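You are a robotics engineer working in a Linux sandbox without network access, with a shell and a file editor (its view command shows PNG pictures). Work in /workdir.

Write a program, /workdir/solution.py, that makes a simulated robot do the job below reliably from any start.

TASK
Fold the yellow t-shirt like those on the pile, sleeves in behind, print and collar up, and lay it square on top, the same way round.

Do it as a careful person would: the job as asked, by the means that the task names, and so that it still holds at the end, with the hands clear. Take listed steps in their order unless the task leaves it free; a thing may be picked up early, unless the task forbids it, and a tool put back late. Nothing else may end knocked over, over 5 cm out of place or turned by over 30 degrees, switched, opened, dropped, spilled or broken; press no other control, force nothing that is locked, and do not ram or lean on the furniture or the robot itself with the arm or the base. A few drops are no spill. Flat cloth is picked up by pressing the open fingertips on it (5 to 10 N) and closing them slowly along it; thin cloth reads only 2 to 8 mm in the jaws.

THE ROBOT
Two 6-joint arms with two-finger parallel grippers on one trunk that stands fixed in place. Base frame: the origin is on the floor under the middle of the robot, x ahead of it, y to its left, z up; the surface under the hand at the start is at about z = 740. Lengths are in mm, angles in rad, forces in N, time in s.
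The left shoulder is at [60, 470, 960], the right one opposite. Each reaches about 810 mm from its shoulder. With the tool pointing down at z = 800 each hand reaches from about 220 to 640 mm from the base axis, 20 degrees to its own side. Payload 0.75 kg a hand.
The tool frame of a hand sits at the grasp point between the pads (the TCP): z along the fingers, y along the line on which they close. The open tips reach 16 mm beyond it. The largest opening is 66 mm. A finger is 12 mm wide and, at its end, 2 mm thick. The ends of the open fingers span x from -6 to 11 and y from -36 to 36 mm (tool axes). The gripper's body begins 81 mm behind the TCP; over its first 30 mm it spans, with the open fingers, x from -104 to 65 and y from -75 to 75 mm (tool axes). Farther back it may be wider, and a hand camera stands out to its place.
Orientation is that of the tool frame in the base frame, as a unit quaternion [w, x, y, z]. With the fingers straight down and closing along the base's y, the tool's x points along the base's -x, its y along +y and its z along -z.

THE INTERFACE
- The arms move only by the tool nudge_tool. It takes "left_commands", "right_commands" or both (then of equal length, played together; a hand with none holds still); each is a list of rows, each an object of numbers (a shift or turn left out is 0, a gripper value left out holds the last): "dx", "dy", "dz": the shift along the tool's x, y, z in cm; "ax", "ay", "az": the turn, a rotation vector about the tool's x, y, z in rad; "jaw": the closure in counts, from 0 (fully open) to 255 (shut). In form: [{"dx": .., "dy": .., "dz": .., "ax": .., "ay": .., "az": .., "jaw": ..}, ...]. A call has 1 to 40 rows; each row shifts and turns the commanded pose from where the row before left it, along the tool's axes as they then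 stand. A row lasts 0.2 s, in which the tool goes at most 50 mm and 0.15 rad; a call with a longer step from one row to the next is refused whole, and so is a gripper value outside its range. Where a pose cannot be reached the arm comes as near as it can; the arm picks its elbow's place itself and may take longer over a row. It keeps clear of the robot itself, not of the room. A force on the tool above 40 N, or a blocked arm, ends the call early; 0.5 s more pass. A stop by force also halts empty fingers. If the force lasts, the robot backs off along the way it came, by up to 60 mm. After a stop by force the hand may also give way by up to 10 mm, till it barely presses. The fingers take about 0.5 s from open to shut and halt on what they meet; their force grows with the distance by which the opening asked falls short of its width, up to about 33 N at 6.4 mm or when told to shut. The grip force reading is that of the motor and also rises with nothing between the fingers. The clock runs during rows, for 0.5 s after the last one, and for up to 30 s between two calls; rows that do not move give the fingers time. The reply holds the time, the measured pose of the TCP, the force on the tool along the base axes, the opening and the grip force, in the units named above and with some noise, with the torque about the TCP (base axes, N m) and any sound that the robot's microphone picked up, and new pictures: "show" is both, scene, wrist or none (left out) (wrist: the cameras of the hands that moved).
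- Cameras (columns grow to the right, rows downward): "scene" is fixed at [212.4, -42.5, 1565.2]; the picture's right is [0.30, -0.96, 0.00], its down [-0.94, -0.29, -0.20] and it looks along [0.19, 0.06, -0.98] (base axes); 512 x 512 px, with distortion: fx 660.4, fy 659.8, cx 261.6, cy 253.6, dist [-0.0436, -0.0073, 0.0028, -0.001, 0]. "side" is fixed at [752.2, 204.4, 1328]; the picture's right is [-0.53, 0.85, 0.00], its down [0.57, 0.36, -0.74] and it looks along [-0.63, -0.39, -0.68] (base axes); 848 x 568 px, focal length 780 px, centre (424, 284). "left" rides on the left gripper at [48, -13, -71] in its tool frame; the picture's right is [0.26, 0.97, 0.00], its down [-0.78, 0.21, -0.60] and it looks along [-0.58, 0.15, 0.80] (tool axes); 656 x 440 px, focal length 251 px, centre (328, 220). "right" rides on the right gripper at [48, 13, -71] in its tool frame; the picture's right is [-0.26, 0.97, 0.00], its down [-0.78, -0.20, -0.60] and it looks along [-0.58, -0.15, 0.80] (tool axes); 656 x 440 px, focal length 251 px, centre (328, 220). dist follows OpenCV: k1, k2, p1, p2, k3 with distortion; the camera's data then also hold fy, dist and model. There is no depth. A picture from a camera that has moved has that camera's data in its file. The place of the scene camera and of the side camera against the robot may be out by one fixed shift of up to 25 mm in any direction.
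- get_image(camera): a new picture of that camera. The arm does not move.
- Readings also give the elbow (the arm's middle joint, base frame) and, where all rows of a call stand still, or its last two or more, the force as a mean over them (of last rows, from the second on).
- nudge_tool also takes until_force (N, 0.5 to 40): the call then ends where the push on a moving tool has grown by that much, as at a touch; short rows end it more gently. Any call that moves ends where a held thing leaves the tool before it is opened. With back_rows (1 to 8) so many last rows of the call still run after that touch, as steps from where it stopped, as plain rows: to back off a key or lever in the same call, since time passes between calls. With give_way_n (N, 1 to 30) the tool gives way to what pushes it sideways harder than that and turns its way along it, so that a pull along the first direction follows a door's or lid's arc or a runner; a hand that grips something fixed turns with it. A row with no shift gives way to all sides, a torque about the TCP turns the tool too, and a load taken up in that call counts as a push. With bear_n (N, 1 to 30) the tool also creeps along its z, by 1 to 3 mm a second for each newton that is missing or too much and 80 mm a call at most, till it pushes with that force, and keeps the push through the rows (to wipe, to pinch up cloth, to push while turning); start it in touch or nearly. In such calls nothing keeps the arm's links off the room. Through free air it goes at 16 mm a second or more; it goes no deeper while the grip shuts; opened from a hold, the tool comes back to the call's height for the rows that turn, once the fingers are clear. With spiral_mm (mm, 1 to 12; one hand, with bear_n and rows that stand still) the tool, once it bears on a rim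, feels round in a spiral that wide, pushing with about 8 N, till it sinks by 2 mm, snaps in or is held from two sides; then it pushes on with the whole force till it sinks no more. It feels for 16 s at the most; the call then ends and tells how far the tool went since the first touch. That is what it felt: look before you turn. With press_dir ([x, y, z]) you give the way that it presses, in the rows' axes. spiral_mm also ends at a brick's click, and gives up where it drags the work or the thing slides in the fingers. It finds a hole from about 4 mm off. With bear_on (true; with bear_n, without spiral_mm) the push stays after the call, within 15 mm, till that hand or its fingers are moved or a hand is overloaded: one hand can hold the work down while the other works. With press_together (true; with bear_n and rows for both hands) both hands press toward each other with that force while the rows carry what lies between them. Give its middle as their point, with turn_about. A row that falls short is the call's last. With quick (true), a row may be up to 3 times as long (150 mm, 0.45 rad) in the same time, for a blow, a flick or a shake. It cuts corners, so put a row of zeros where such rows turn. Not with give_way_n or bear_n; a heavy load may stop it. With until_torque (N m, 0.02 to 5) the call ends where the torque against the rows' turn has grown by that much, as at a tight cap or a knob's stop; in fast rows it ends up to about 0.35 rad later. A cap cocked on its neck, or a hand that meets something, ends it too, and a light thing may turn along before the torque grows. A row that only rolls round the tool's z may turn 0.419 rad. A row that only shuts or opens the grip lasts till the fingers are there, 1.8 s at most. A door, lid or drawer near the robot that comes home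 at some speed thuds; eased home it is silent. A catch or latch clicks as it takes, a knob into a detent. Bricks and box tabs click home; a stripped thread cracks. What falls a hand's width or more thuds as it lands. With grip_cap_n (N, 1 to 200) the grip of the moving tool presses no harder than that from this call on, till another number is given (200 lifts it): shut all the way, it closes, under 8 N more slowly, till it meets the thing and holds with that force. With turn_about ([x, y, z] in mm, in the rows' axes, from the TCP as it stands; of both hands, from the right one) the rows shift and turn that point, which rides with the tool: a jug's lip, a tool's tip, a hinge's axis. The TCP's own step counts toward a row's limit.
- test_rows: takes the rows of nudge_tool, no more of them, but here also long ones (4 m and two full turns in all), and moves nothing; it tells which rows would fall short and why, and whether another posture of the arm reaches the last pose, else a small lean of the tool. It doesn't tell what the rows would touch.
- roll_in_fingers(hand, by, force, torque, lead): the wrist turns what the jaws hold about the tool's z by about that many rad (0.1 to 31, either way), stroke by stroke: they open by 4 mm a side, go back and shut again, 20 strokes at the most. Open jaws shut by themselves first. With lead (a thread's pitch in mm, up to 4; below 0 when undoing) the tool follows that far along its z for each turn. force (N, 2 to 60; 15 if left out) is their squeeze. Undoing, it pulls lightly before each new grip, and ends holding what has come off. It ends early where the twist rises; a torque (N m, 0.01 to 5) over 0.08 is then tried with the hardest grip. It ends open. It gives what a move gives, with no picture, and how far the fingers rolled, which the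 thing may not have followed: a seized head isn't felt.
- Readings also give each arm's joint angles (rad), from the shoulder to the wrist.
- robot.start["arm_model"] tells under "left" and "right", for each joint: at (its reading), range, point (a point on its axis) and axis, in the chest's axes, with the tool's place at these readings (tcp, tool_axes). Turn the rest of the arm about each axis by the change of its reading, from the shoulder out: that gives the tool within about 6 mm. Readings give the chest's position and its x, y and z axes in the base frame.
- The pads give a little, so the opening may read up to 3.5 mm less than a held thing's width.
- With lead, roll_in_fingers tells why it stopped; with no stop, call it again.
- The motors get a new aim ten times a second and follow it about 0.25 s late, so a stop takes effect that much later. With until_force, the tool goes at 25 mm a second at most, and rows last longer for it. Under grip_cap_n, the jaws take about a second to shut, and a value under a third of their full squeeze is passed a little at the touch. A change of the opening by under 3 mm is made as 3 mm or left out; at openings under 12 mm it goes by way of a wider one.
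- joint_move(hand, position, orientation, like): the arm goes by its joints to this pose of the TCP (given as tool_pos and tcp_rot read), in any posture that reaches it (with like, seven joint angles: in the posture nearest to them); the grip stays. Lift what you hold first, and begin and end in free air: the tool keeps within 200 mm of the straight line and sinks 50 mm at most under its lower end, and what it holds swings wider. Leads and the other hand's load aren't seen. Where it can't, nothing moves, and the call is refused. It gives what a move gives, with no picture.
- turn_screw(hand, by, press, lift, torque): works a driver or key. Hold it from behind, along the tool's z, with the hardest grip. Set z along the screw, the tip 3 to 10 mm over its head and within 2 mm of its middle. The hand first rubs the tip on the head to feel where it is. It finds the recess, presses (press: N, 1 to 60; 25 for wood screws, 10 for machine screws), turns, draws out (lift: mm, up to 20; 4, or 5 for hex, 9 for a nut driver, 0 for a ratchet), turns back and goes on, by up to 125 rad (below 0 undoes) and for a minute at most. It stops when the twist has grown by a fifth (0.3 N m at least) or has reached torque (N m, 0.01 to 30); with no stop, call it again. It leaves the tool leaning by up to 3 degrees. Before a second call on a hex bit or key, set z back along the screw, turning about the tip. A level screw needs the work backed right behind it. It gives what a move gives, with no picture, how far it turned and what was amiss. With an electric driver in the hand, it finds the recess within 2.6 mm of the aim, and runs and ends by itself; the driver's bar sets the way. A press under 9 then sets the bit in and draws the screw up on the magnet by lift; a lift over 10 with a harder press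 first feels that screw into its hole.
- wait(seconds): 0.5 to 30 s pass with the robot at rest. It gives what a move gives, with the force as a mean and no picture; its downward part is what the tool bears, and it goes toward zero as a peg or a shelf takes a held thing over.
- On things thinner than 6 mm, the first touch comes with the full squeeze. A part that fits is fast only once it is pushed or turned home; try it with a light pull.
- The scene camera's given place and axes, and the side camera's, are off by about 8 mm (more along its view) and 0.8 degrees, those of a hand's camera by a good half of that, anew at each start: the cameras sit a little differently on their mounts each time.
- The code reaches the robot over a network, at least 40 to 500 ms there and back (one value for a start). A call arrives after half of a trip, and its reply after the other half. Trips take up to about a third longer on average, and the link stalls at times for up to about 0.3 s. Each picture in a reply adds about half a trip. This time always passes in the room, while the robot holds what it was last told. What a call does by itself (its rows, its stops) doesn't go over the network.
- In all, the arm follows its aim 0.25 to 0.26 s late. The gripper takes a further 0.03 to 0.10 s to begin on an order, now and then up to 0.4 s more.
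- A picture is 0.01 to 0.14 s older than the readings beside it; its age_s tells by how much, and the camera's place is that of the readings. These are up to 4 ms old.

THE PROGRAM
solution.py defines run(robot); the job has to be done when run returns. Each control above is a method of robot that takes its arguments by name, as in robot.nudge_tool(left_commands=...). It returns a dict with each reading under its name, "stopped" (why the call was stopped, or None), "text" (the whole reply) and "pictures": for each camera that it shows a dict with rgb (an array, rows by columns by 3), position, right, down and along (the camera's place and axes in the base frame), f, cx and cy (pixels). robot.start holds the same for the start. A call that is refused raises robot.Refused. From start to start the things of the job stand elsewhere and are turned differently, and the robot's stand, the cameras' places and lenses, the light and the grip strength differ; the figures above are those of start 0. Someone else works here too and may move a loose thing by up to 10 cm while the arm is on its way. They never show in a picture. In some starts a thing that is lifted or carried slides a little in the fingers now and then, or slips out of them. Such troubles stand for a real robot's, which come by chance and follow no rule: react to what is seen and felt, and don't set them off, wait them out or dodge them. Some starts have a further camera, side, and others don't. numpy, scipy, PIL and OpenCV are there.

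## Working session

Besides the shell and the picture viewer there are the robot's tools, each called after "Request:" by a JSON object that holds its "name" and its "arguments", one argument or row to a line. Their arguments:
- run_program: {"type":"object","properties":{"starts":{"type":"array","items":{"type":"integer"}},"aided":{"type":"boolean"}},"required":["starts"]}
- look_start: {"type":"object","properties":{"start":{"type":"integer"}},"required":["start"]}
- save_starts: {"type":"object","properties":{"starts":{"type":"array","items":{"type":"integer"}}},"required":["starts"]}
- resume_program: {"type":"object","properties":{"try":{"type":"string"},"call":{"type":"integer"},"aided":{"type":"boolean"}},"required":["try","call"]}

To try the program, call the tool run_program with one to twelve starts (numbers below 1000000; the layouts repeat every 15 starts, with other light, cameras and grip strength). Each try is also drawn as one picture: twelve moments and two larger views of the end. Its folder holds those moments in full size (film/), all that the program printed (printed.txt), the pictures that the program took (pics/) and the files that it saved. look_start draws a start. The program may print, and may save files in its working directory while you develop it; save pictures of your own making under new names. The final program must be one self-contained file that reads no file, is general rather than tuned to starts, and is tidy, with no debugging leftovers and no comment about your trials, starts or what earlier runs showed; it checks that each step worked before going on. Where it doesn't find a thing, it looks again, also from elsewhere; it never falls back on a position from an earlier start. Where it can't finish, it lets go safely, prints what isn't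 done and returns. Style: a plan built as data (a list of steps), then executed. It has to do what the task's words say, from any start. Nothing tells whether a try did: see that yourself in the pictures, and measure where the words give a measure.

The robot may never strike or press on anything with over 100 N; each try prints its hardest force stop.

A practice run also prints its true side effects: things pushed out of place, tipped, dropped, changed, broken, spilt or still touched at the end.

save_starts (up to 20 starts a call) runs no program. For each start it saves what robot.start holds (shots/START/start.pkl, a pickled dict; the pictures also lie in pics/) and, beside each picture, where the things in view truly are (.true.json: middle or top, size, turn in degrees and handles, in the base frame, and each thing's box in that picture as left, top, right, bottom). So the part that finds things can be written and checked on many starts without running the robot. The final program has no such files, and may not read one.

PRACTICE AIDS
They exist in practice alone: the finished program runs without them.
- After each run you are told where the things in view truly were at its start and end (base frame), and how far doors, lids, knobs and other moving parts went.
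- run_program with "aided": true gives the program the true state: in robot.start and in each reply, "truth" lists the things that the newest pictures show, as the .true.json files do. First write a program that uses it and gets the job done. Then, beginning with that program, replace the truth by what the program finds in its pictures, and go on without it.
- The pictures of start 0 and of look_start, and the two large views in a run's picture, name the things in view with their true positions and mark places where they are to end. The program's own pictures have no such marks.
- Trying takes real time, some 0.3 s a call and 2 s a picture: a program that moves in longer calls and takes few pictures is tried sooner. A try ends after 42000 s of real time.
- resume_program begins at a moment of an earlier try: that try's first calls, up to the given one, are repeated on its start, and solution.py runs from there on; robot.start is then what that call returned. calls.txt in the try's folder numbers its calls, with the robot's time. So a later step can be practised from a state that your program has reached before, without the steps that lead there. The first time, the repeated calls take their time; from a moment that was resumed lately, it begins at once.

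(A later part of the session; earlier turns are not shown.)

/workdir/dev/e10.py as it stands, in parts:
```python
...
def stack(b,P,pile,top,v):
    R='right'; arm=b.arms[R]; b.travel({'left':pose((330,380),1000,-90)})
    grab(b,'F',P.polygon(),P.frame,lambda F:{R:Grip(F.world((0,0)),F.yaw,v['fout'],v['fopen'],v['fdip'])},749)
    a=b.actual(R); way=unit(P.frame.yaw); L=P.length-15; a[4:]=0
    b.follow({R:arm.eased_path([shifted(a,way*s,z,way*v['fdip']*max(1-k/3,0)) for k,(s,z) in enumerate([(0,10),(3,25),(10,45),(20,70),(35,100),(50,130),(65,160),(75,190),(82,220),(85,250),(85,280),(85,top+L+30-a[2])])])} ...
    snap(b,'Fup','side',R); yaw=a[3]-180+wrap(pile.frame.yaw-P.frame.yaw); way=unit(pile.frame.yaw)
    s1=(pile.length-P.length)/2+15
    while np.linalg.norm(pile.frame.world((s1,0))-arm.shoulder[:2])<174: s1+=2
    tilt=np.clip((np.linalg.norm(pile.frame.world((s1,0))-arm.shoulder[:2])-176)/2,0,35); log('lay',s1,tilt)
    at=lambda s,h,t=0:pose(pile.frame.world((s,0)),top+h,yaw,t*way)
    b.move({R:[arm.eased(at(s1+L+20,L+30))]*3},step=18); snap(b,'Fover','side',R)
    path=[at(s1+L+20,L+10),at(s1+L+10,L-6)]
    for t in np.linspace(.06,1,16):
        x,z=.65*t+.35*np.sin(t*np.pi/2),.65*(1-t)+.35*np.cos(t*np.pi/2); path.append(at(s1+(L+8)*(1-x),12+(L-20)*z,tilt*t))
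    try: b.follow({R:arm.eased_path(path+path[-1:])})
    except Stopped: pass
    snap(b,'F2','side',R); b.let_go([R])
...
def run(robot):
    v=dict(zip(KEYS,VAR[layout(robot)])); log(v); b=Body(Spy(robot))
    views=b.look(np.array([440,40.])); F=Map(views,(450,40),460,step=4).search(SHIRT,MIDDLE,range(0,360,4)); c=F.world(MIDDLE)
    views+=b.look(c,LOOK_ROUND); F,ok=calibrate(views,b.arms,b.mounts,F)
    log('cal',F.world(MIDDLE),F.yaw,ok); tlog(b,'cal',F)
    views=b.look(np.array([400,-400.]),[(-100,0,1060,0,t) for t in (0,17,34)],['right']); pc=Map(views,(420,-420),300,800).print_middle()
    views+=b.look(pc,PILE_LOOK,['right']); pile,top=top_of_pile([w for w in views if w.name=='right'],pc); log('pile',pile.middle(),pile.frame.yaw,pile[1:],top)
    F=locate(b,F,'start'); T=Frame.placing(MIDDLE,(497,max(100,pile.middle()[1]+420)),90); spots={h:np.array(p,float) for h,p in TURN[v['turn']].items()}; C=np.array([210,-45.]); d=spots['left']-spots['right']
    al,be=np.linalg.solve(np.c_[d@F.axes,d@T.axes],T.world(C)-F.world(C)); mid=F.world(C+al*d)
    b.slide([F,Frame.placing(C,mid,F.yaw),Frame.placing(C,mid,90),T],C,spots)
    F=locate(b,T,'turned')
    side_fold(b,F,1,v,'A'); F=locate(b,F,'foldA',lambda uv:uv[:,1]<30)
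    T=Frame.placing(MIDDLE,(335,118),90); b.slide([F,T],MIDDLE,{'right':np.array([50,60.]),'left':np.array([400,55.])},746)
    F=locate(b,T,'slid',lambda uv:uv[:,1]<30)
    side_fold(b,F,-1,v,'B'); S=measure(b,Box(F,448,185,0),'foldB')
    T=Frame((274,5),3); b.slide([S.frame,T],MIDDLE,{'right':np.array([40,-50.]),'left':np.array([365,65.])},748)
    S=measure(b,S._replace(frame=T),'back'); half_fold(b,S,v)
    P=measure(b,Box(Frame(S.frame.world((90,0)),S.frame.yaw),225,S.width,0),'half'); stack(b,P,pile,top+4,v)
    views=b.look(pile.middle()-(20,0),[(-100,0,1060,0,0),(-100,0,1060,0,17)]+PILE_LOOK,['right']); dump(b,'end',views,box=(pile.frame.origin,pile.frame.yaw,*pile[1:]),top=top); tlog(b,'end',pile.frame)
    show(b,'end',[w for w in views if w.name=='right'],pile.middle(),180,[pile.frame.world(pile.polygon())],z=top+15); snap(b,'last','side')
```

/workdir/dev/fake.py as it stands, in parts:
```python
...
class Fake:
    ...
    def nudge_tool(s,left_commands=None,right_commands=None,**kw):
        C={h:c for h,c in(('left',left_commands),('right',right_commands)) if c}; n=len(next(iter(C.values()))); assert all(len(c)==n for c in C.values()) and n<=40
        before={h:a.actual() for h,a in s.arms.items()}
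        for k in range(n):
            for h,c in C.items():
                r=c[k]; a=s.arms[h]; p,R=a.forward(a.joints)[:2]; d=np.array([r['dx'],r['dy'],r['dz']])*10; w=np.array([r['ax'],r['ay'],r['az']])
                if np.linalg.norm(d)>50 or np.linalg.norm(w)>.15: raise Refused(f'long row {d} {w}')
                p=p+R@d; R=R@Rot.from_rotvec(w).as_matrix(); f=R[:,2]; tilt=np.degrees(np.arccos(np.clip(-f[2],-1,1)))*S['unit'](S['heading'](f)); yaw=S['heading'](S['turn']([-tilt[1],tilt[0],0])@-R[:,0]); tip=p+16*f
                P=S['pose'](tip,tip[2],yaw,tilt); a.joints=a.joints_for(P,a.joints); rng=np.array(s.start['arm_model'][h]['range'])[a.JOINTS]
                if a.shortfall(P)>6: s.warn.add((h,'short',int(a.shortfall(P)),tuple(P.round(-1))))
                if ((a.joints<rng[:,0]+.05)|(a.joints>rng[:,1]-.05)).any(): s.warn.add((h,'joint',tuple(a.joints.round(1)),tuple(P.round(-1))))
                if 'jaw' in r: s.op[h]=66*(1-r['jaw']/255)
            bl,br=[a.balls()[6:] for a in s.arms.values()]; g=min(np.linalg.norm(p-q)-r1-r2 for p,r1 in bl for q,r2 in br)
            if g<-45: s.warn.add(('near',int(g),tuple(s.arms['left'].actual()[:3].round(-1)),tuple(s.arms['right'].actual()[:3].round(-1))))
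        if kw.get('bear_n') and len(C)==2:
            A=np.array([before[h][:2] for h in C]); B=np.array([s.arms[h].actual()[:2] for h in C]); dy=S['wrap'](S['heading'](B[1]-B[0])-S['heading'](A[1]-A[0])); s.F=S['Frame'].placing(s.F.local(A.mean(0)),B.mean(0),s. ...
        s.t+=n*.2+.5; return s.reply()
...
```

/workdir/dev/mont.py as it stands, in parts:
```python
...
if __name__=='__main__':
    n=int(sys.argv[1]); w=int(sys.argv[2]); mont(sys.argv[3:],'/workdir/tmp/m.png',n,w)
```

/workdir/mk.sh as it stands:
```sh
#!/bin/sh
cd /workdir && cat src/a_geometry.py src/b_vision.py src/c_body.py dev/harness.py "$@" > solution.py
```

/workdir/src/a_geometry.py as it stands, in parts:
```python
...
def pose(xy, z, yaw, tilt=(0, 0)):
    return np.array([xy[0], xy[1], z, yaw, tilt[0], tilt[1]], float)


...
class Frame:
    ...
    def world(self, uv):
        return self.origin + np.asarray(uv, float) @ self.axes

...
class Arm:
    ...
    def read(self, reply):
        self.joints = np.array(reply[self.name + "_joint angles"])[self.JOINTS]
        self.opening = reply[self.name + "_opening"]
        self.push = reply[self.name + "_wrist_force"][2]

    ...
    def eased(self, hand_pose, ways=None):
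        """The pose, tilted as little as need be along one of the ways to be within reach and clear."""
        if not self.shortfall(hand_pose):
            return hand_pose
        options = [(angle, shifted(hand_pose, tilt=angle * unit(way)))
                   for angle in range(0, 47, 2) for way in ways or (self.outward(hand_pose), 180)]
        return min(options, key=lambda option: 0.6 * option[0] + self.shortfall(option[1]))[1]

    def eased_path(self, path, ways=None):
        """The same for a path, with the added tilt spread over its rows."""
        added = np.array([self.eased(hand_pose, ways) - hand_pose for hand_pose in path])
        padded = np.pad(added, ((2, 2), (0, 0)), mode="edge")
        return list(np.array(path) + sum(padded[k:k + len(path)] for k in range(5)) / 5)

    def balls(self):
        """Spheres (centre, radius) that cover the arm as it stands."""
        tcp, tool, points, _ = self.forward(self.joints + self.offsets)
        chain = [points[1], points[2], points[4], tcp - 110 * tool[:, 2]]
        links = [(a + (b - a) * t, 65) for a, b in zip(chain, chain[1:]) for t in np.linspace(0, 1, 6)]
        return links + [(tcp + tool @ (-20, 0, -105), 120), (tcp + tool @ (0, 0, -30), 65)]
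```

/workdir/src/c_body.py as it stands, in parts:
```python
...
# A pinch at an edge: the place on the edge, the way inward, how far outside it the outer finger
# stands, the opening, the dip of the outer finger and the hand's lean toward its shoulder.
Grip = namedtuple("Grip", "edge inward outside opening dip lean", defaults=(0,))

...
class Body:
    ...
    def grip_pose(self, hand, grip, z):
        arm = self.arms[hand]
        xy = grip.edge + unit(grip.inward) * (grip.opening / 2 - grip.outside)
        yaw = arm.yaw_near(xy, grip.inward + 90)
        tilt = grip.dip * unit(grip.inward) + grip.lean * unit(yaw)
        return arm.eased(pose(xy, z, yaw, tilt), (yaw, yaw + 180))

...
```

```bash
cd /workdir && python3 - <<'E'
s=open('src/a_geometry.py').read()
old=s[s.index("        added = np.array([self.eased"):s.index("    def balls(self)")]
new='''        added = [self.eased(hand_pose, ways) - hand_pose for hand_pose in path]
        around = [slice(max(k - 2, 0), k + 3) for k in range(len(path))]
        widened = [max(added[rows], key=np.linalg.norm) for rows in around]
        return [hand_pose + np.mean(widened[rows], 0) for hand_pose, rows in zip(path, around)]

'''
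s=s.replace(old,new); open('src/a_geometry.py','w').write(s)
E
sed -i 's/(335,118)/(326,150)/; s/Frame((274,5),3)/Frame((284,5),3)/; s/S.frame.world((90,0))/S.frame.world((88,0))/' dev/e10.py; ./mk.sh dev/e10.py; time NW=12 python3 dev/fake.py 5 3 | cut -c1-130
```

```text
5 time 258 warnings 20
    ('left', 'short', 6, ((560.0), (230.0), (820.0), (60.0), (-0.0), (0.0)))
    ('near', -45, ((430.0), (100.0), (910.0)), ((440.0), (-70.0), (910.0)))
    ('near', -47, ((400.0), (100.0), (920.0)), ((410.0), (-80.0), (920.0)))
    ('near', -48, ((230.0), (90.0), (880.0)), ((240.0), (-80.0), (880.0)))
    ('near', -48, ((240.0), (90.0), (860.0)), ((250.0), (-80.0), (860.0)))
    ('near', -48, ((260.0), (90.0), (840.0)), ((270.0), (-80.0), (840.0)))
    ('near', -49, ((220.0), (90.0), (890.0)), ((230.0), (-80.0), (890.0)))
    ('near', -49, ((240.0), (90.0), (900.0)), ((250.0), (-80.0), (900.0)))
    ('near', -49, ((270.0), (90.0), (910.0)), ((280.0), (-80.0), (910.0)))
    ('near', -49, ((280.0), (90.0), (770.0)), ((290.0), (-80.0), (770.0)))
    ('near', -49, ((280.0), (90.0), (790.0)), ((290.0), (-80.0), (790.0)))
    ('near', -49, ((280.0), (90.0), (820.0)), ((290.0), (-80.0), (820.0)))
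3 time 257 warnings 16
    ('left', 'short', 8, ((250.0), (170.0), (770.0), (-60.0), (-10.0), (20.0)))
    ('left', 'short', 9, ((250.0), (180.0), (780.0), (-60.0), (-0.0), (10.0)))
    ('near', -62, ((290.0), (80.0), (770.0)), ((290.0), (-70.0), (770.0)))
    ('near', -66, ((290.0), (80.0), (790.0)), ((300.0), (-70.0), (790.0)))
    ('near', -69, ((290.0), (80.0), (810.0)), ((300.0), (-70.0), (810.0)))
    ('right', 'joint', ((0.7), (-0.1), (2.5), (-0.8), (0.6), (3.0)), ((350.0), (-330.0), (860.0), (-100.0), (30.0), (-0.0)))
    ('right', 'joint', ((0.8), (-0.0), (2.6), (-1.1), (0.5), (3.5)), ((330.0), (-330.0), (830.0), (-100.0), (30.0), (-10.0)))
    ('right', 'joint', ((0.8), (-0.1), (2.5), (-0.9), (0.5), (3.3)), ((340.0), (-330.0), (850.0), (-100.0), (30.0), (-10.0)))
    ('right', 'joint', ((0.9), (-0.0), (2.6), (-1.2), (0.6), (3.7)), ((310.0), (-320.0), (830.0), (-100.0), (30.0), (-10.0)))
    ('right', 'joint', ((0.9), (-0.1), (2.6), (-1.1), (0.6), (3.7)), ((300.0), (-320.0), (840.0), (-100.0), (30.0), (-10.0)))
    ('right', 'joint', ((0.9), (-0.3), (2.6), (-0.8), (0.7), (3.1)), ((290.0), (-320.0), (880.0), (-90.0), (30.0), (-10.0)))
    ('right', 'joint', ((0.9), (0.0), (2.6), (-1.3), (0.5), (3.8)), ((320.0), (-330.0), (820.0), (-100.0), (30.0), (-10.0)))
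real	0m48.488s
user	1m20.617s
sys	0m3.323s
```

```bash
cd /workdir && python3 - <<'E'
s=open('src/c_body.py').read()
s=s.replace('''# stands, the opening, the dip of the outer finger and the hand's lean toward its shoulder.
Grip = namedtuple("Grip", "edge inward outside opening dip lean", defaults=(0,))''','''# stands, the opening, the dip of the outer finger, the hand's lean toward its shoulder, and its
# roll away from the easiest one.
Grip = namedtuple("Grip", "edge inward outside opening dip lean roll", defaults=(0, 0))''')
s=s.replace("return arm.eased(pose(xy, z, yaw, tilt), (yaw, yaw + 180))","return arm.eased(pose(xy, z, yaw + grip.roll, tilt), (yaw, yaw + 180))")
open('src/c_body.py','w').write(s)
E
sed -i "s/v\['fopen'\],v\['fdip'\])/v['fopen'],v['fdip'],0,-180)/; s/yaw=a\[3\]-180+/yaw=a[3]+180+/" dev/e10.py; sed -i 's/if g<-45/if g<-72/' dev/fake.py; ./mk.sh dev/e10.py; (NW=6 python3 dev/fake.py 3 8 1 | cut -c1-130)
```

```text
3 time 260 warnings 3
    ('left', 'short', 8, ((250.0), (170.0), (770.0), (-60.0), (-10.0), (20.0)))
    ('left', 'short', 9, ((250.0), (180.0), (780.0), (-60.0), (-0.0), (10.0)))
    ('right', 'short', 7, ((460.0), (-120.0), (800.0), (90.0), (-20.0), (0.0)))
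8 time 263 warnings 11
    ('left', 'short', 10, ((250.0), (180.0), (780.0), (-60.0), (-0.0), (10.0)))
    ('left', 'short', 8, ((530.0), (190.0), (800.0), (-60.0), (-10.0), (-0.0)))
    ('left', 'short', 9, ((250.0), (170.0), (770.0), (-60.0), (-0.0), (10.0)))
    ('right', 'joint', ((0.3), (-0.0), (2.6), (2.6), (0.1), (-4.2)), ((370.0), (-370.0), (830.0), (110.0), (30.0), (10.0)))
    ('right', 'joint', ((0.3), (-0.1), (2.7), (2.1), (0.1), (-3.8)), ((360.0), (-370.0), (840.0), (110.0), (30.0), (10.0)))
    ('right', 'joint', ((0.3), (0.0), (2.6), (2.8), (0.1), (-4.4)), ((380.0), (-370.0), (820.0), (110.0), (30.0), (10.0)))
1 time 263 warnings 4
    ('left', 'joint', ((0.4), (1.2), (0.7), (0.0), (0.4), (-0.8)), ((750.0), (200.0), (750.0), (-70.0), (40.0), (-20.0)))
    ('left', 'joint', ((0.4), (1.2), (0.8), (-0.0), (0.3), (-0.7)), ((730.0), (190.0), (750.0), (-70.0), (40.0), (-20.0)))
    ('left', 'short', 12, ((750.0), (200.0), (750.0), (-70.0), (40.0), (-20.0)))
    ('right', 'short', 8, ((460.0), (-120.0), (810.0), (90.0), (-20.0), (0.0)))
```

```bash
cd /workdir && python3 - <<'E'
s=open('dev/e10.py').read()
s=s.replace("al,be=np.linalg.solve(np.c_[d@F.axes,d@T.axes],T.world(C)-F.world(C)); mid=F.world(C+al*d)","d=d/np.linalg.norm(d); al,be=np.linalg.solve(np.c_[d@F.axes,d@T.axes],T.world(C)-F.world(C)); mid=T.world(C-np.clip(be,-60,0)*d)")
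s=s.replace("-176)/2,0,35)","-176)/2,0,20)")
open('dev/e10.py','w').write(s)
E
./mk.sh dev/e10.py; (NW=6 python3 dev/fake.py 8 1 | cut -c1-130)
```

```text
8 time 262 warnings 8
    ('left', 'short', 10, ((250.0), (180.0), (780.0), (-60.0), (-0.0), (10.0)))
    ('left', 'short', 8, ((530.0), (190.0), (800.0), (-60.0), (-10.0), (-0.0)))
    ('left', 'short', 9, ((250.0), (170.0), (770.0), (-60.0), (-0.0), (10.0)))
    ('right', 'joint', ((1.1), (0.8), (1.4), (-0.7), (0.7), (3.1)), ((380.0), (10.0), (760.0), (-90.0), (30.0), (10.0)))
    ('right', 'joint', ((1.1), (0.9), (1.3), (-0.6), (0.8), (3.0)), ((380.0), (10.0), (750.0), (-90.0), (30.0), (0.0)))
    ('right', 'short', 10, ((460.0), (-120.0), (780.0), (90.0), (-30.0), (10.0)))
1 time 261 warnings 1
    ('right', 'short', 8, ((460.0), (-120.0), (810.0), (90.0), (-20.0), (0.0)))
```

Request:
{"name": "run_program", "arguments": {
  "starts": [0,1,2,3,4,5,6,8,9,10,11,14],
  "aided": true
}}

```text
start 0: the program ran to its end; ended at 408 s after 279 calls; force stops 0; side effects: none; picture: runs/012_start0/film.png
truly, at the start (base frame, mm): yellow t-shirt middle [450.0, 47.0, 742.0], its own corners (two of the hem, then the upper outer ends) [[217.0, -118.0, 742.0], [220.0, 215.0, 742.0], [567.0, 298.0, 743.0], [563.0, -207.0, 743.0]], the middle of its top edge [653.0, 45.0, 742.0], 100% lying open; folded yellow t-shirt middle [393.0, -441.0, 792.0], turned -79.0 degrees; folded yellow t-shirt middle [405.0, -435.0, 771.0], turned -78.0 degrees; folded yellow t-shirt middle [398.0, -431.0, 750.0], turned -81.0 degrees
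truly, at the end (base frame, mm): yellow t-shirt middle [372.0, -448.0, 818.0], its own corners (two of the hem, then the upper outer ends) [[466.0, -338.0, 824.0], [519.0, -491.0, 785.0], [340.0, -473.0, 811.0], [388.0, -513.0, 809.0]], the middle of its top edge [465.0, -422.0, 817.0], 29% lying open; folded yellow t-shirt middle [393.0, -441.0, 792.0], turned -79.0 degrees; folded yellow t-shirt middle [405.0, -435.0, 771.0], turned -78.0 degrees; folded yellow t-shirt middle [398.0, -431.0, 750.0], turned -81.0 degrees

start 1: the program ran to its end; ended at 357 s after 281 calls; force stops 0; side effects: none; picture: runs/012_start1/film.png
truly, at the start (base frame, mm): yellow t-shirt middle [427.0, -38.0, 742.0], its own corners (two of the hem, then the upper outer ends) [[200.0, -210.0, 742.0], [192.0, 123.0, 742.0], [536.0, 217.0, 743.0], [548.0, -288.0, 743.0]], the middle of its top edge [630.0, -33.0, 742.0], 100% lying open; folded yellow t-shirt middle [373.0, -454.0, 792.0], turned -113.0 degrees; folded yellow t-shirt middle [380.0, -459.0, 771.0], turned -112.0 degrees; folded yellow t-shirt middle [376.0, -449.0, 750.0], turned -114.0 degrees
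truly, at the end (base frame, mm): yellow t-shirt middle [359.0, -450.0, 817.0], its own corners (two of the hem, then the upper outer ends) [[478.0, -374.0, 812.0], [451.0, -497.0, 814.0], [353.0, -411.0, 823.0], [369.0, -508.0, 808.0]], the middle of its top edge [465.0, -464.0, 812.0], 27% lying open; folded yellow t-shirt middle [373.0, -454.0, 792.0], turned -113.0 degrees; folded yellow t-shirt middle [380.0, -459.0, 771.0], turned -112.0 degrees; folded yellow t-shirt middle [376.0, -449.0, 750.0], turned -114.0 degrees

start 2: the program ran to its end; ended at 433 s after 277 calls; force stops 0; side effects: none; picture: runs/012_start2/film.png
truly, at the start (base frame, mm): yellow t-shirt middle [441.0, -34.0, 742.0], its own corners (two of the hem, then the upper outer ends) [[199.0, -184.0, 742.0], [221.0, 148.0, 742.0], [573.0, 210.0, 743.0], [538.0, -293.0, 743.0]], the middle of its top edge [643.0, -47.0, 742.0], 100% lying open; folded yellow t-shirt middle [368.0, -488.0, 792.0], turned -88.0 degrees; folded yellow t-shirt middle [380.0, -488.0, 771.0], turned -87.0 degrees; folded yellow t-shirt middle [373.0, -484.0, 750.0], turned -89.0 degrees
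truly, at the end (base frame, mm): yellow t-shirt middle [350.0, -483.0, 817.0], its own corners (two of the hem, then the upper outer ends) [[471.0, -407.0, 810.0], [482.0, -484.0, 803.0], [320.0, -493.0, 812.0], [371.0, -544.0, 808.0]], the middle of its top edge [444.0, -469.0, 829.0], 26% lying open; folded yellow t-shirt middle [367.0, -488.0, 792.0], turned -88.0 degrees; folded yellow t-shirt middle [380.0, -488.0, 771.0], turned -87.0 degrees; folded yellow t-shirt middle [373.0, -484.0, 750.0], turned -89.0 degrees

start 3: the program ran to its end; ended at 355 s after 274 calls; force stops 0; side effects: none; picture: runs/012_start3/film.png
truly, at the start (base frame, mm): yellow t-shirt middle [462.0, 154.0, 742.0], its own corners (two of the hem, then the upper outer ends) [[279.0, -65.0, 742.0], [196.0, 257.0, 742.0], [510.0, 426.0, 743.0], [636.0, -62.0, 743.0]], the middle of its top edge [658.0, 204.0, 742.0], 100% lying open; folded yellow t-shirt middle [412.0, -341.0, 792.0], turned -100.0 degrees; folded yellow t-shirt middle [421.0, -351.0, 771.0], turned -99.0 degrees; folded yellow t-shirt middle [416.0, -345.0, 750.0], turned -101.0 degrees
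truly, at the end (base frame, mm): yellow t-shirt middle [381.0, -338.0, 818.0], its own corners (two of the hem, then the upper outer ends) [[507.0, -295.0, 819.0], [513.0, -426.0, 804.0], [387.0, -292.0, 822.0], [386.0, -395.0, 809.0]], the middle of its top edge [470.0, -358.0, 817.0], 27% lying open; folded yellow t-shirt middle [412.0, -341.0, 792.0], turned -100.0 degrees; folded yellow t-shirt middle [421.0, -351.0, 771.0], turned -99.0 degrees; folded yellow t-shirt middle [416.0, -345.0, 750.0], turned -101.0 degrees

start 4: the program ran to its end; ended at 426 s after 280 calls; force stops 0; side effects: none; picture: runs/012_start4/film.png
truly, at the start (base frame, mm): yellow t-shirt middle [470.0, 106.0, 742.0], its own corners (two of the hem, then the upper outer ends) [[233.0, -53.0, 742.0], [244.0, 280.0, 742.0], [593.0, 354.0, 743.0], [576.0, -150.0, 743.0]], the middle of its top edge [673.0, 99.0, 742.0], 100% lying open; folded yellow t-shirt middle [351.0, -304.0, 792.0], turned -88.0 degrees; folded yellow t-shirt middle [364.0, -303.0, 771.0], turned -87.0 degrees; folded yellow t-shirt middle [357.0, -300.0, 750.0], turned -89.0 degrees
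truly, at the end (base frame, mm): yellow t-shirt middle [327.0, -312.0, 818.0], its own corners (two of the hem, then the upper outer ends) [[440.0, -262.0, 822.0], [469.0, -360.0, 792.0], [296.0, -335.0, 813.0], [344.0, -344.0, 808.0]], the middle of its top edge [424.0, -294.0, 827.0], 26% lying open; folded yellow t-shirt middle [351.0, -304.0, 792.0], turned -88.0 degrees; folded yellow t-shirt middle [364.0, -303.0, 771.0], turned -87.0 degrees; folded yellow t-shirt middle [357.0, -300.0, 750.0], turned -89.0 degrees

start 5: the program ran to its end; ended at 427 s after 279 calls; force stops 0; side effects: none; picture: runs/012_start5/film.png
truly, at the start (base frame, mm): yellow t-shirt middle [414.0, -38.0, 742.0], its own corners (two of the hem, then the upper outer ends) [[180.0, -201.0, 742.0], [185.0, 132.0, 742.0], [533.0, 212.0, 743.0], [525.0, -292.0, 743.0]], the middle of its top edge [617.0, -42.0, 742.0], 100% lying open; folded yellow t-shirt middle [323.0, -476.0, 792.0], turned -89.0 degrees; folded yellow t-shirt middle [336.0, -476.0, 771.0], turned -88.0 degrees; folded yellow t-shirt middle [328.0, -472.0, 750.0], turned -90.0 degrees
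truly, at the end (base frame, mm): yellow t-shirt middle [325.0, -483.0, 817.0], its own corners (two of the hem, then the upper outer ends) [[446.0, -409.0, 811.0], [449.0, -492.0, 797.0], [300.0, -493.0, 811.0], [337.0, -536.0, 814.0]], the middle of its top edge [416.0, -490.0, 808.0], 27% lying open; folded yellow t-shirt middle [323.0, -476.0, 792.0], turned -89.0 degrees; folded yellow t-shirt middle [336.0, -476.0, 771.0], turned -88.0 degrees; folded yellow t-shirt middle [328.0, -472.0, 750.0], turned -90.0 degrees

start 6: the program ran to its end; ended at 361 s after 277 calls; force stops 0; side effects: none; picture: runs/012_start6/film.png
truly, at the start (base frame, mm): yellow t-shirt middle [427.0, -68.0, 742.0], its own corners (two of the hem, then the upper outer ends) [[196.0, -235.0, 742.0], [195.0, 98.0, 742.0], [542.0, 184.0, 743.0], [542.0, -320.0, 743.0]], the middle of its top edge [630.0, -68.0, 742.0], 100% lying open; folded yellow t-shirt middle [437.0, -528.0, 792.0], turned -115.0 degrees; folded yellow t-shirt middle [443.0, -531.0, 771.0], turned -114.0 degrees; folded yellow t-shirt middle [440.0, -522.0, 750.0], turned -117.0 degrees
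truly, at the end (base frame, mm): yellow t-shirt middle [414.0, -525.0, 818.0], its own corners (two of the hem, then the upper outer ends) [[542.0, -506.0, 817.0], [522.0, -604.0, 804.0], [385.0, -528.0, 811.0], [404.0, -573.0, 809.0]], the middle of its top edge [515.0, -543.0, 815.0], 27% lying open; folded yellow t-shirt middle [436.0, -528.0, 792.0], turned -115.0 degrees; folded yellow t-shirt middle [443.0, -531.0, 771.0], turned -114.0 degrees; folded yellow t-shirt middle [440.0, -522.0, 750.0], turned -117.0 degrees

start 8: the program crashed; ended at 392 s after 283 calls; force stops 1, the hardest at 48 N; side effects: lab tee is still touched; picture: runs/012_start8/film.png
truly, at the start (base frame, mm): yellow t-shirt middle [439.0, 106.0, 742.0], its own corners (two of the hem, then the upper outer ends) [[205.0, -57.0, 742.0], [211.0, 276.0, 742.0], [559.0, 356.0, 743.0], [549.0, -149.0, 743.0]], the middle of its top edge [642.0, 102.0, 742.0], 100% lying open; folded yellow t-shirt middle [465.0, -332.0, 792.0], turned -69.0 degrees; folded yellow t-shirt middle [476.0, -333.0, 771.0], turned -68.0 degrees; folded yellow t-shirt middle [469.0, -328.0, 750.0], turned -70.0 degrees
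truly, at the end (base frame, mm): yellow t-shirt middle [330.0, -323.0, 782.0], its own corners (two of the hem, then the upper outer ends) [[419.0, -251.0, 787.0], [328.0, -243.0, 755.0], [344.0, -344.0, 789.0], [311.0, -328.0, 745.0]], the middle of its top edge [384.0, -268.0, 803.0], 17% lying open; folded yellow t-shirt middle [469.0, -328.0, 750.0], turned -70.0 degrees; folded yellow t-shirt middle [476.0, -333.0, 771.0], turned -68.0 degrees; folded yellow t-shirt middle [481.0, -332.0, 792.0], turned -71.0 degrees
B missed ['right']
!! ['look', 'travel', 'move'] stopped in row 1 (right hand): the force on the tool passed its limit at 48 N (the reading
Traceback (most recent call last):
  File "solution.py", line 840, in run
    views=b.look(pile.middle()-(20,0),[(-100,0,1060,0,0),(-100,0,1060,0,17)]+PILE_LOOK,['right']); dump(b,'end',views,box=(pile.frame.origin,pile.frame.yaw,*pile[1:]),top=top); tlog(b,'end',pile.frame)
  File "solution.py", line 629, in look
    self.travel(goals)
    ~~~~~~~~~~~^^^^^^^
  File "solution.py", line 608, in travel
    self.move(ways, opening=opening)
    ~~~~~~~~~^^^^^^^^^^^^^^^^^^^^^^^
  File "solution.py", line 561, in move
    self.play({hand: path[1:] for hand, path in paths.items()}, opening, **options)
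    ~~~~~~~~~^^^^^^^^^^^^^^^^^^^^^^^^^^^^^^^^^^^^^^^^^^^^^^^^^^^^^^^^^^^^^^^^^^^^^^
  File "solution.py", line 715, in play
    try: _play(self,paths,openings,**o)
         ~~~~~^^^^^^^^^^^^^^^^^^^^^^^^^
  File "solution.py", line 550, in play
    raise Stopped(reply["stopped"])
<run_path>.Stopped: stopped in row 1 (right hand): the force on the tool passed its limit at 48 N (the readings are from after the stop); the commanded pose is now the measured one

start 9: the program ran to its end; ended at 362 s after 287 calls; force stops 0; side effects: none; picture: runs/012_start9/film.png
truly, at the start (base frame, mm): yellow t-shirt middle [429.0, 23.0, 742.0], its own corners (two of the hem, then the upper outer ends) [[181.0, -117.0, 742.0], [217.0, 214.0, 742.0], [569.0, 261.0, 742.0], [515.0, -240.0, 743.0]], the middle of its top edge [631.0, 1.0, 742.0], 100% lying open; folded yellow t-shirt middle [339.0, -400.0, 792.0], turned -69.0 degrees; folded yellow t-shirt middle [350.0, -401.0, 771.0], turned -68.0 degrees; folded yellow t-shirt middle [342.0, -396.0, 750.0], turned -70.0 degrees
truly, at the end (base frame, mm): yellow t-shirt middle [316.0, -400.0, 816.0], its own corners (two of the hem, then the upper outer ends) [[391.0, -261.0, 789.0], [466.0, -387.0, 790.0], [291.0, -444.0, 812.0], [340.0, -453.0, 807.0]], the middle of its top edge [404.0, -357.0, 816.0], 29% lying open; folded yellow t-shirt middle [339.0, -400.0, 792.0], turned -69.0 degrees; folded yellow t-shirt middle [350.0, -401.0, 771.0], turned -68.0 degrees; folded yellow t-shirt middle [342.0, -396.0, 750.0], turned -70.0 degrees

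start 10: the program ran to its end; ended at 463 s after 280 calls; force stops 0; side effects: none; picture: runs/012_start10/film.png
truly, at the start (base frame, mm): yellow t-shirt middle [447.0, 139.0, 742.0], its own corners (two of the hem, then the upper outer ends) [[228.0, -43.0, 742.0], [204.0, 289.0, 742.0], [544.0, 399.0, 743.0], [580.0, -104.0, 743.0]], the middle of its top edge [649.0, 154.0, 742.0], 100% lying open; folded yellow t-shirt middle [399.0, -294.0, 792.0], turned -95.0 degrees; folded yellow t-shirt middle [409.0, -300.0, 771.0], turned -94.0 degrees; folded yellow t-shirt middle [403.0, -296.0, 750.0], turned -96.0 degrees
truly, at the end (base frame, mm): yellow t-shirt middle [366.0, -299.0, 816.0], its own corners (two of the hem, then the upper outer ends) [[487.0, -250.0, 815.0], [497.0, -390.0, 778.0], [342.0, -258.0, 821.0], [375.0, -365.0, 809.0]], the middle of its top edge [468.0, -287.0, 816.0], 28% lying open; folded yellow t-shirt middle [399.0, -294.0, 792.0], turned -95.0 degrees; folded yellow t-shirt middle [409.0, -300.0, 771.0], turned -94.0 degrees; folded yellow t-shirt middle [403.0, -296.0, 750.0], turned -96.0 degrees

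start 11: the program ran to its end; ended at 387 s after 275 calls; force stops 0; side effects: none; picture: runs/012_start11/film.png
truly, at the start (base frame, mm): yellow t-shirt middle [459.0, 93.0, 742.0], its own corners (two of the hem, then the upper outer ends) [[229.0, -75.0, 742.0], [227.0, 258.0, 742.0], [572.0, 346.0, 743.0], [576.0, -159.0, 743.0]], the middle of its top edge [662.0, 94.0, 742.0], 100% lying open; folded yellow t-shirt middle [421.0, -396.0, 792.0], turned -105.0 degrees; folded yellow t-shirt middle [430.0, -405.0, 771.0], turned -103.0 degrees; folded yellow t-shirt middle [425.0, -396.0, 750.0], turned -106.0 degrees
truly, at the end (base frame, mm): yellow t-shirt middle [426.0, -395.0, 823.0], its own corners (two of the hem, then the upper outer ends) [[543.0, -348.0, 802.0], [465.0, -447.0, 804.0], [532.0, -447.0, 809.0], [391.0, -448.0, 807.0]], the middle of its top edge [500.0, -416.0, 827.0], 24% lying open; folded yellow t-shirt middle [421.0, -396.0, 792.0], turned -105.0 degrees; folded yellow t-shirt middle [430.0, -405.0, 771.0], turned -103.0 degrees; folded yellow t-shirt middle [425.0, -396.0, 750.0], turned -106.0 degrees
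!! ['side_fold', 'follow', 'move'] stopped in row 5 (right hand): the held thing left the tool; the commanded pose is now the

start 14: the program ran to its end; ended at 323 s after 278 calls; force stops 0; side effects: none; picture: runs/012_start14/film.png
truly, at the start (base frame, mm): yellow t-shirt middle [462.0, 153.0, 742.0], its own corners (two of the hem, then the upper outer ends) [[276.0, -63.0, 742.0], [198.0, 261.0, 742.0], [515.0, 426.0, 743.0], [633.0, -65.0, 743.0]], the middle of its top edge [659.0, 201.0, 742.0], 100% lying open; folded yellow t-shirt middle [462.0, -299.0, 792.0], turned -97.0 degrees; folded yellow t-shirt middle [471.0, -307.0, 771.0], turned -96.0 degrees; folded yellow t-shirt middle [466.0, -303.0, 750.0], turned -99.0 degrees
truly, at the end (base frame, mm): yellow t-shirt middle [432.0, -303.0, 818.0], its own corners (two of the hem, then the upper outer ends) [[570.0, -231.0, 819.0], [560.0, -395.0, 787.0], [399.0, -296.0, 811.0], [429.0, -350.0, 807.0]], the middle of its top edge [528.0, -308.0, 827.0], 29% lying open; folded yellow t-shirt middle [462.0, -299.0, 792.0], turned -97.0 degrees; folded yellow t-shirt middle [471.0, -307.0, 771.0], turned -96.0 degrees; folded yellow t-shirt middle [466.0, -303.0, 750.0], turned -99.0 degrees
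```

```bash
cd /workdir && cat > dev/sheet.py <<'E'
"""sheet.py run 'tag:crop,...' starts -> rows=tags, cols=starts"""
import sys,glob,cv2,numpy as np
def get(run,s,tag,w,crop=None):
    f=sorted(glob.glob(f'/workdir/runs/{run}_start{s}/s*_{tag}.jpg'))
    im=cv2.imread(f[-1]) if f else None
    if im is None: return None
    if crop: H,W=im.shape[:2]; im=im[int(crop[1]*H):int(crop[3]*H),int(crop[0]*W):int(crop[2]*W)]
    im=cv2.resize(im,(w,int(w*im.shape[0]/im.shape[1])),interpolation=cv2.INTER_AREA); cv2.putText(im,f'{s}:{tag}',(3,13),0,.45,(255,255,255),1); return im
CROP={'foldA':(.1,.05,.9,.75),'foldB':(.03,.25,.97,.75),'back':(.25,.03,.75,.97),'half':(.24,.22,.76,.78),'turned':(.1,.05,.9,.95),'end':(.08,.08,.92,.92)}
run,tags,n,w=sys.argv[1],sys.argv[2].split(','),int(sys.argv[3]),int(sys.argv[4]); starts=sys.argv[5:] or sorted((d.split('start')[-1] for d in glob.glob(f'/workdir/runs/{run}_start*')),key=int)
rows=[]
for tag in tags:
    crop=CROP.get(tag)
    if ':' in tag: tag,*crop=tag.split(':'); crop=list(map(float,crop))
    ims=[get(run,s,tag,w,crop) for s in starts]; ok=[i for i in ims if i is not None]; h=max(i.shape[0] for i in ok)
    ims=[np.zeros((h,w,3),np.uint8) if i is None else np.pad(i,((0,h-i.shape[0]),(0,0),(0,0))) for i in ims]
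    while len(ims)%n: ims.append(ims[0]*0)
    rows+=[np.hstack(ims[k:k+n]) for k in range(0,len(ims),n)]
cv2.imwrite('/workdir/tmp/m.png',np.vstack(rows))
E
python3 dev/sheet.py 012 half,end 6 290
```

```text
(no output)
```

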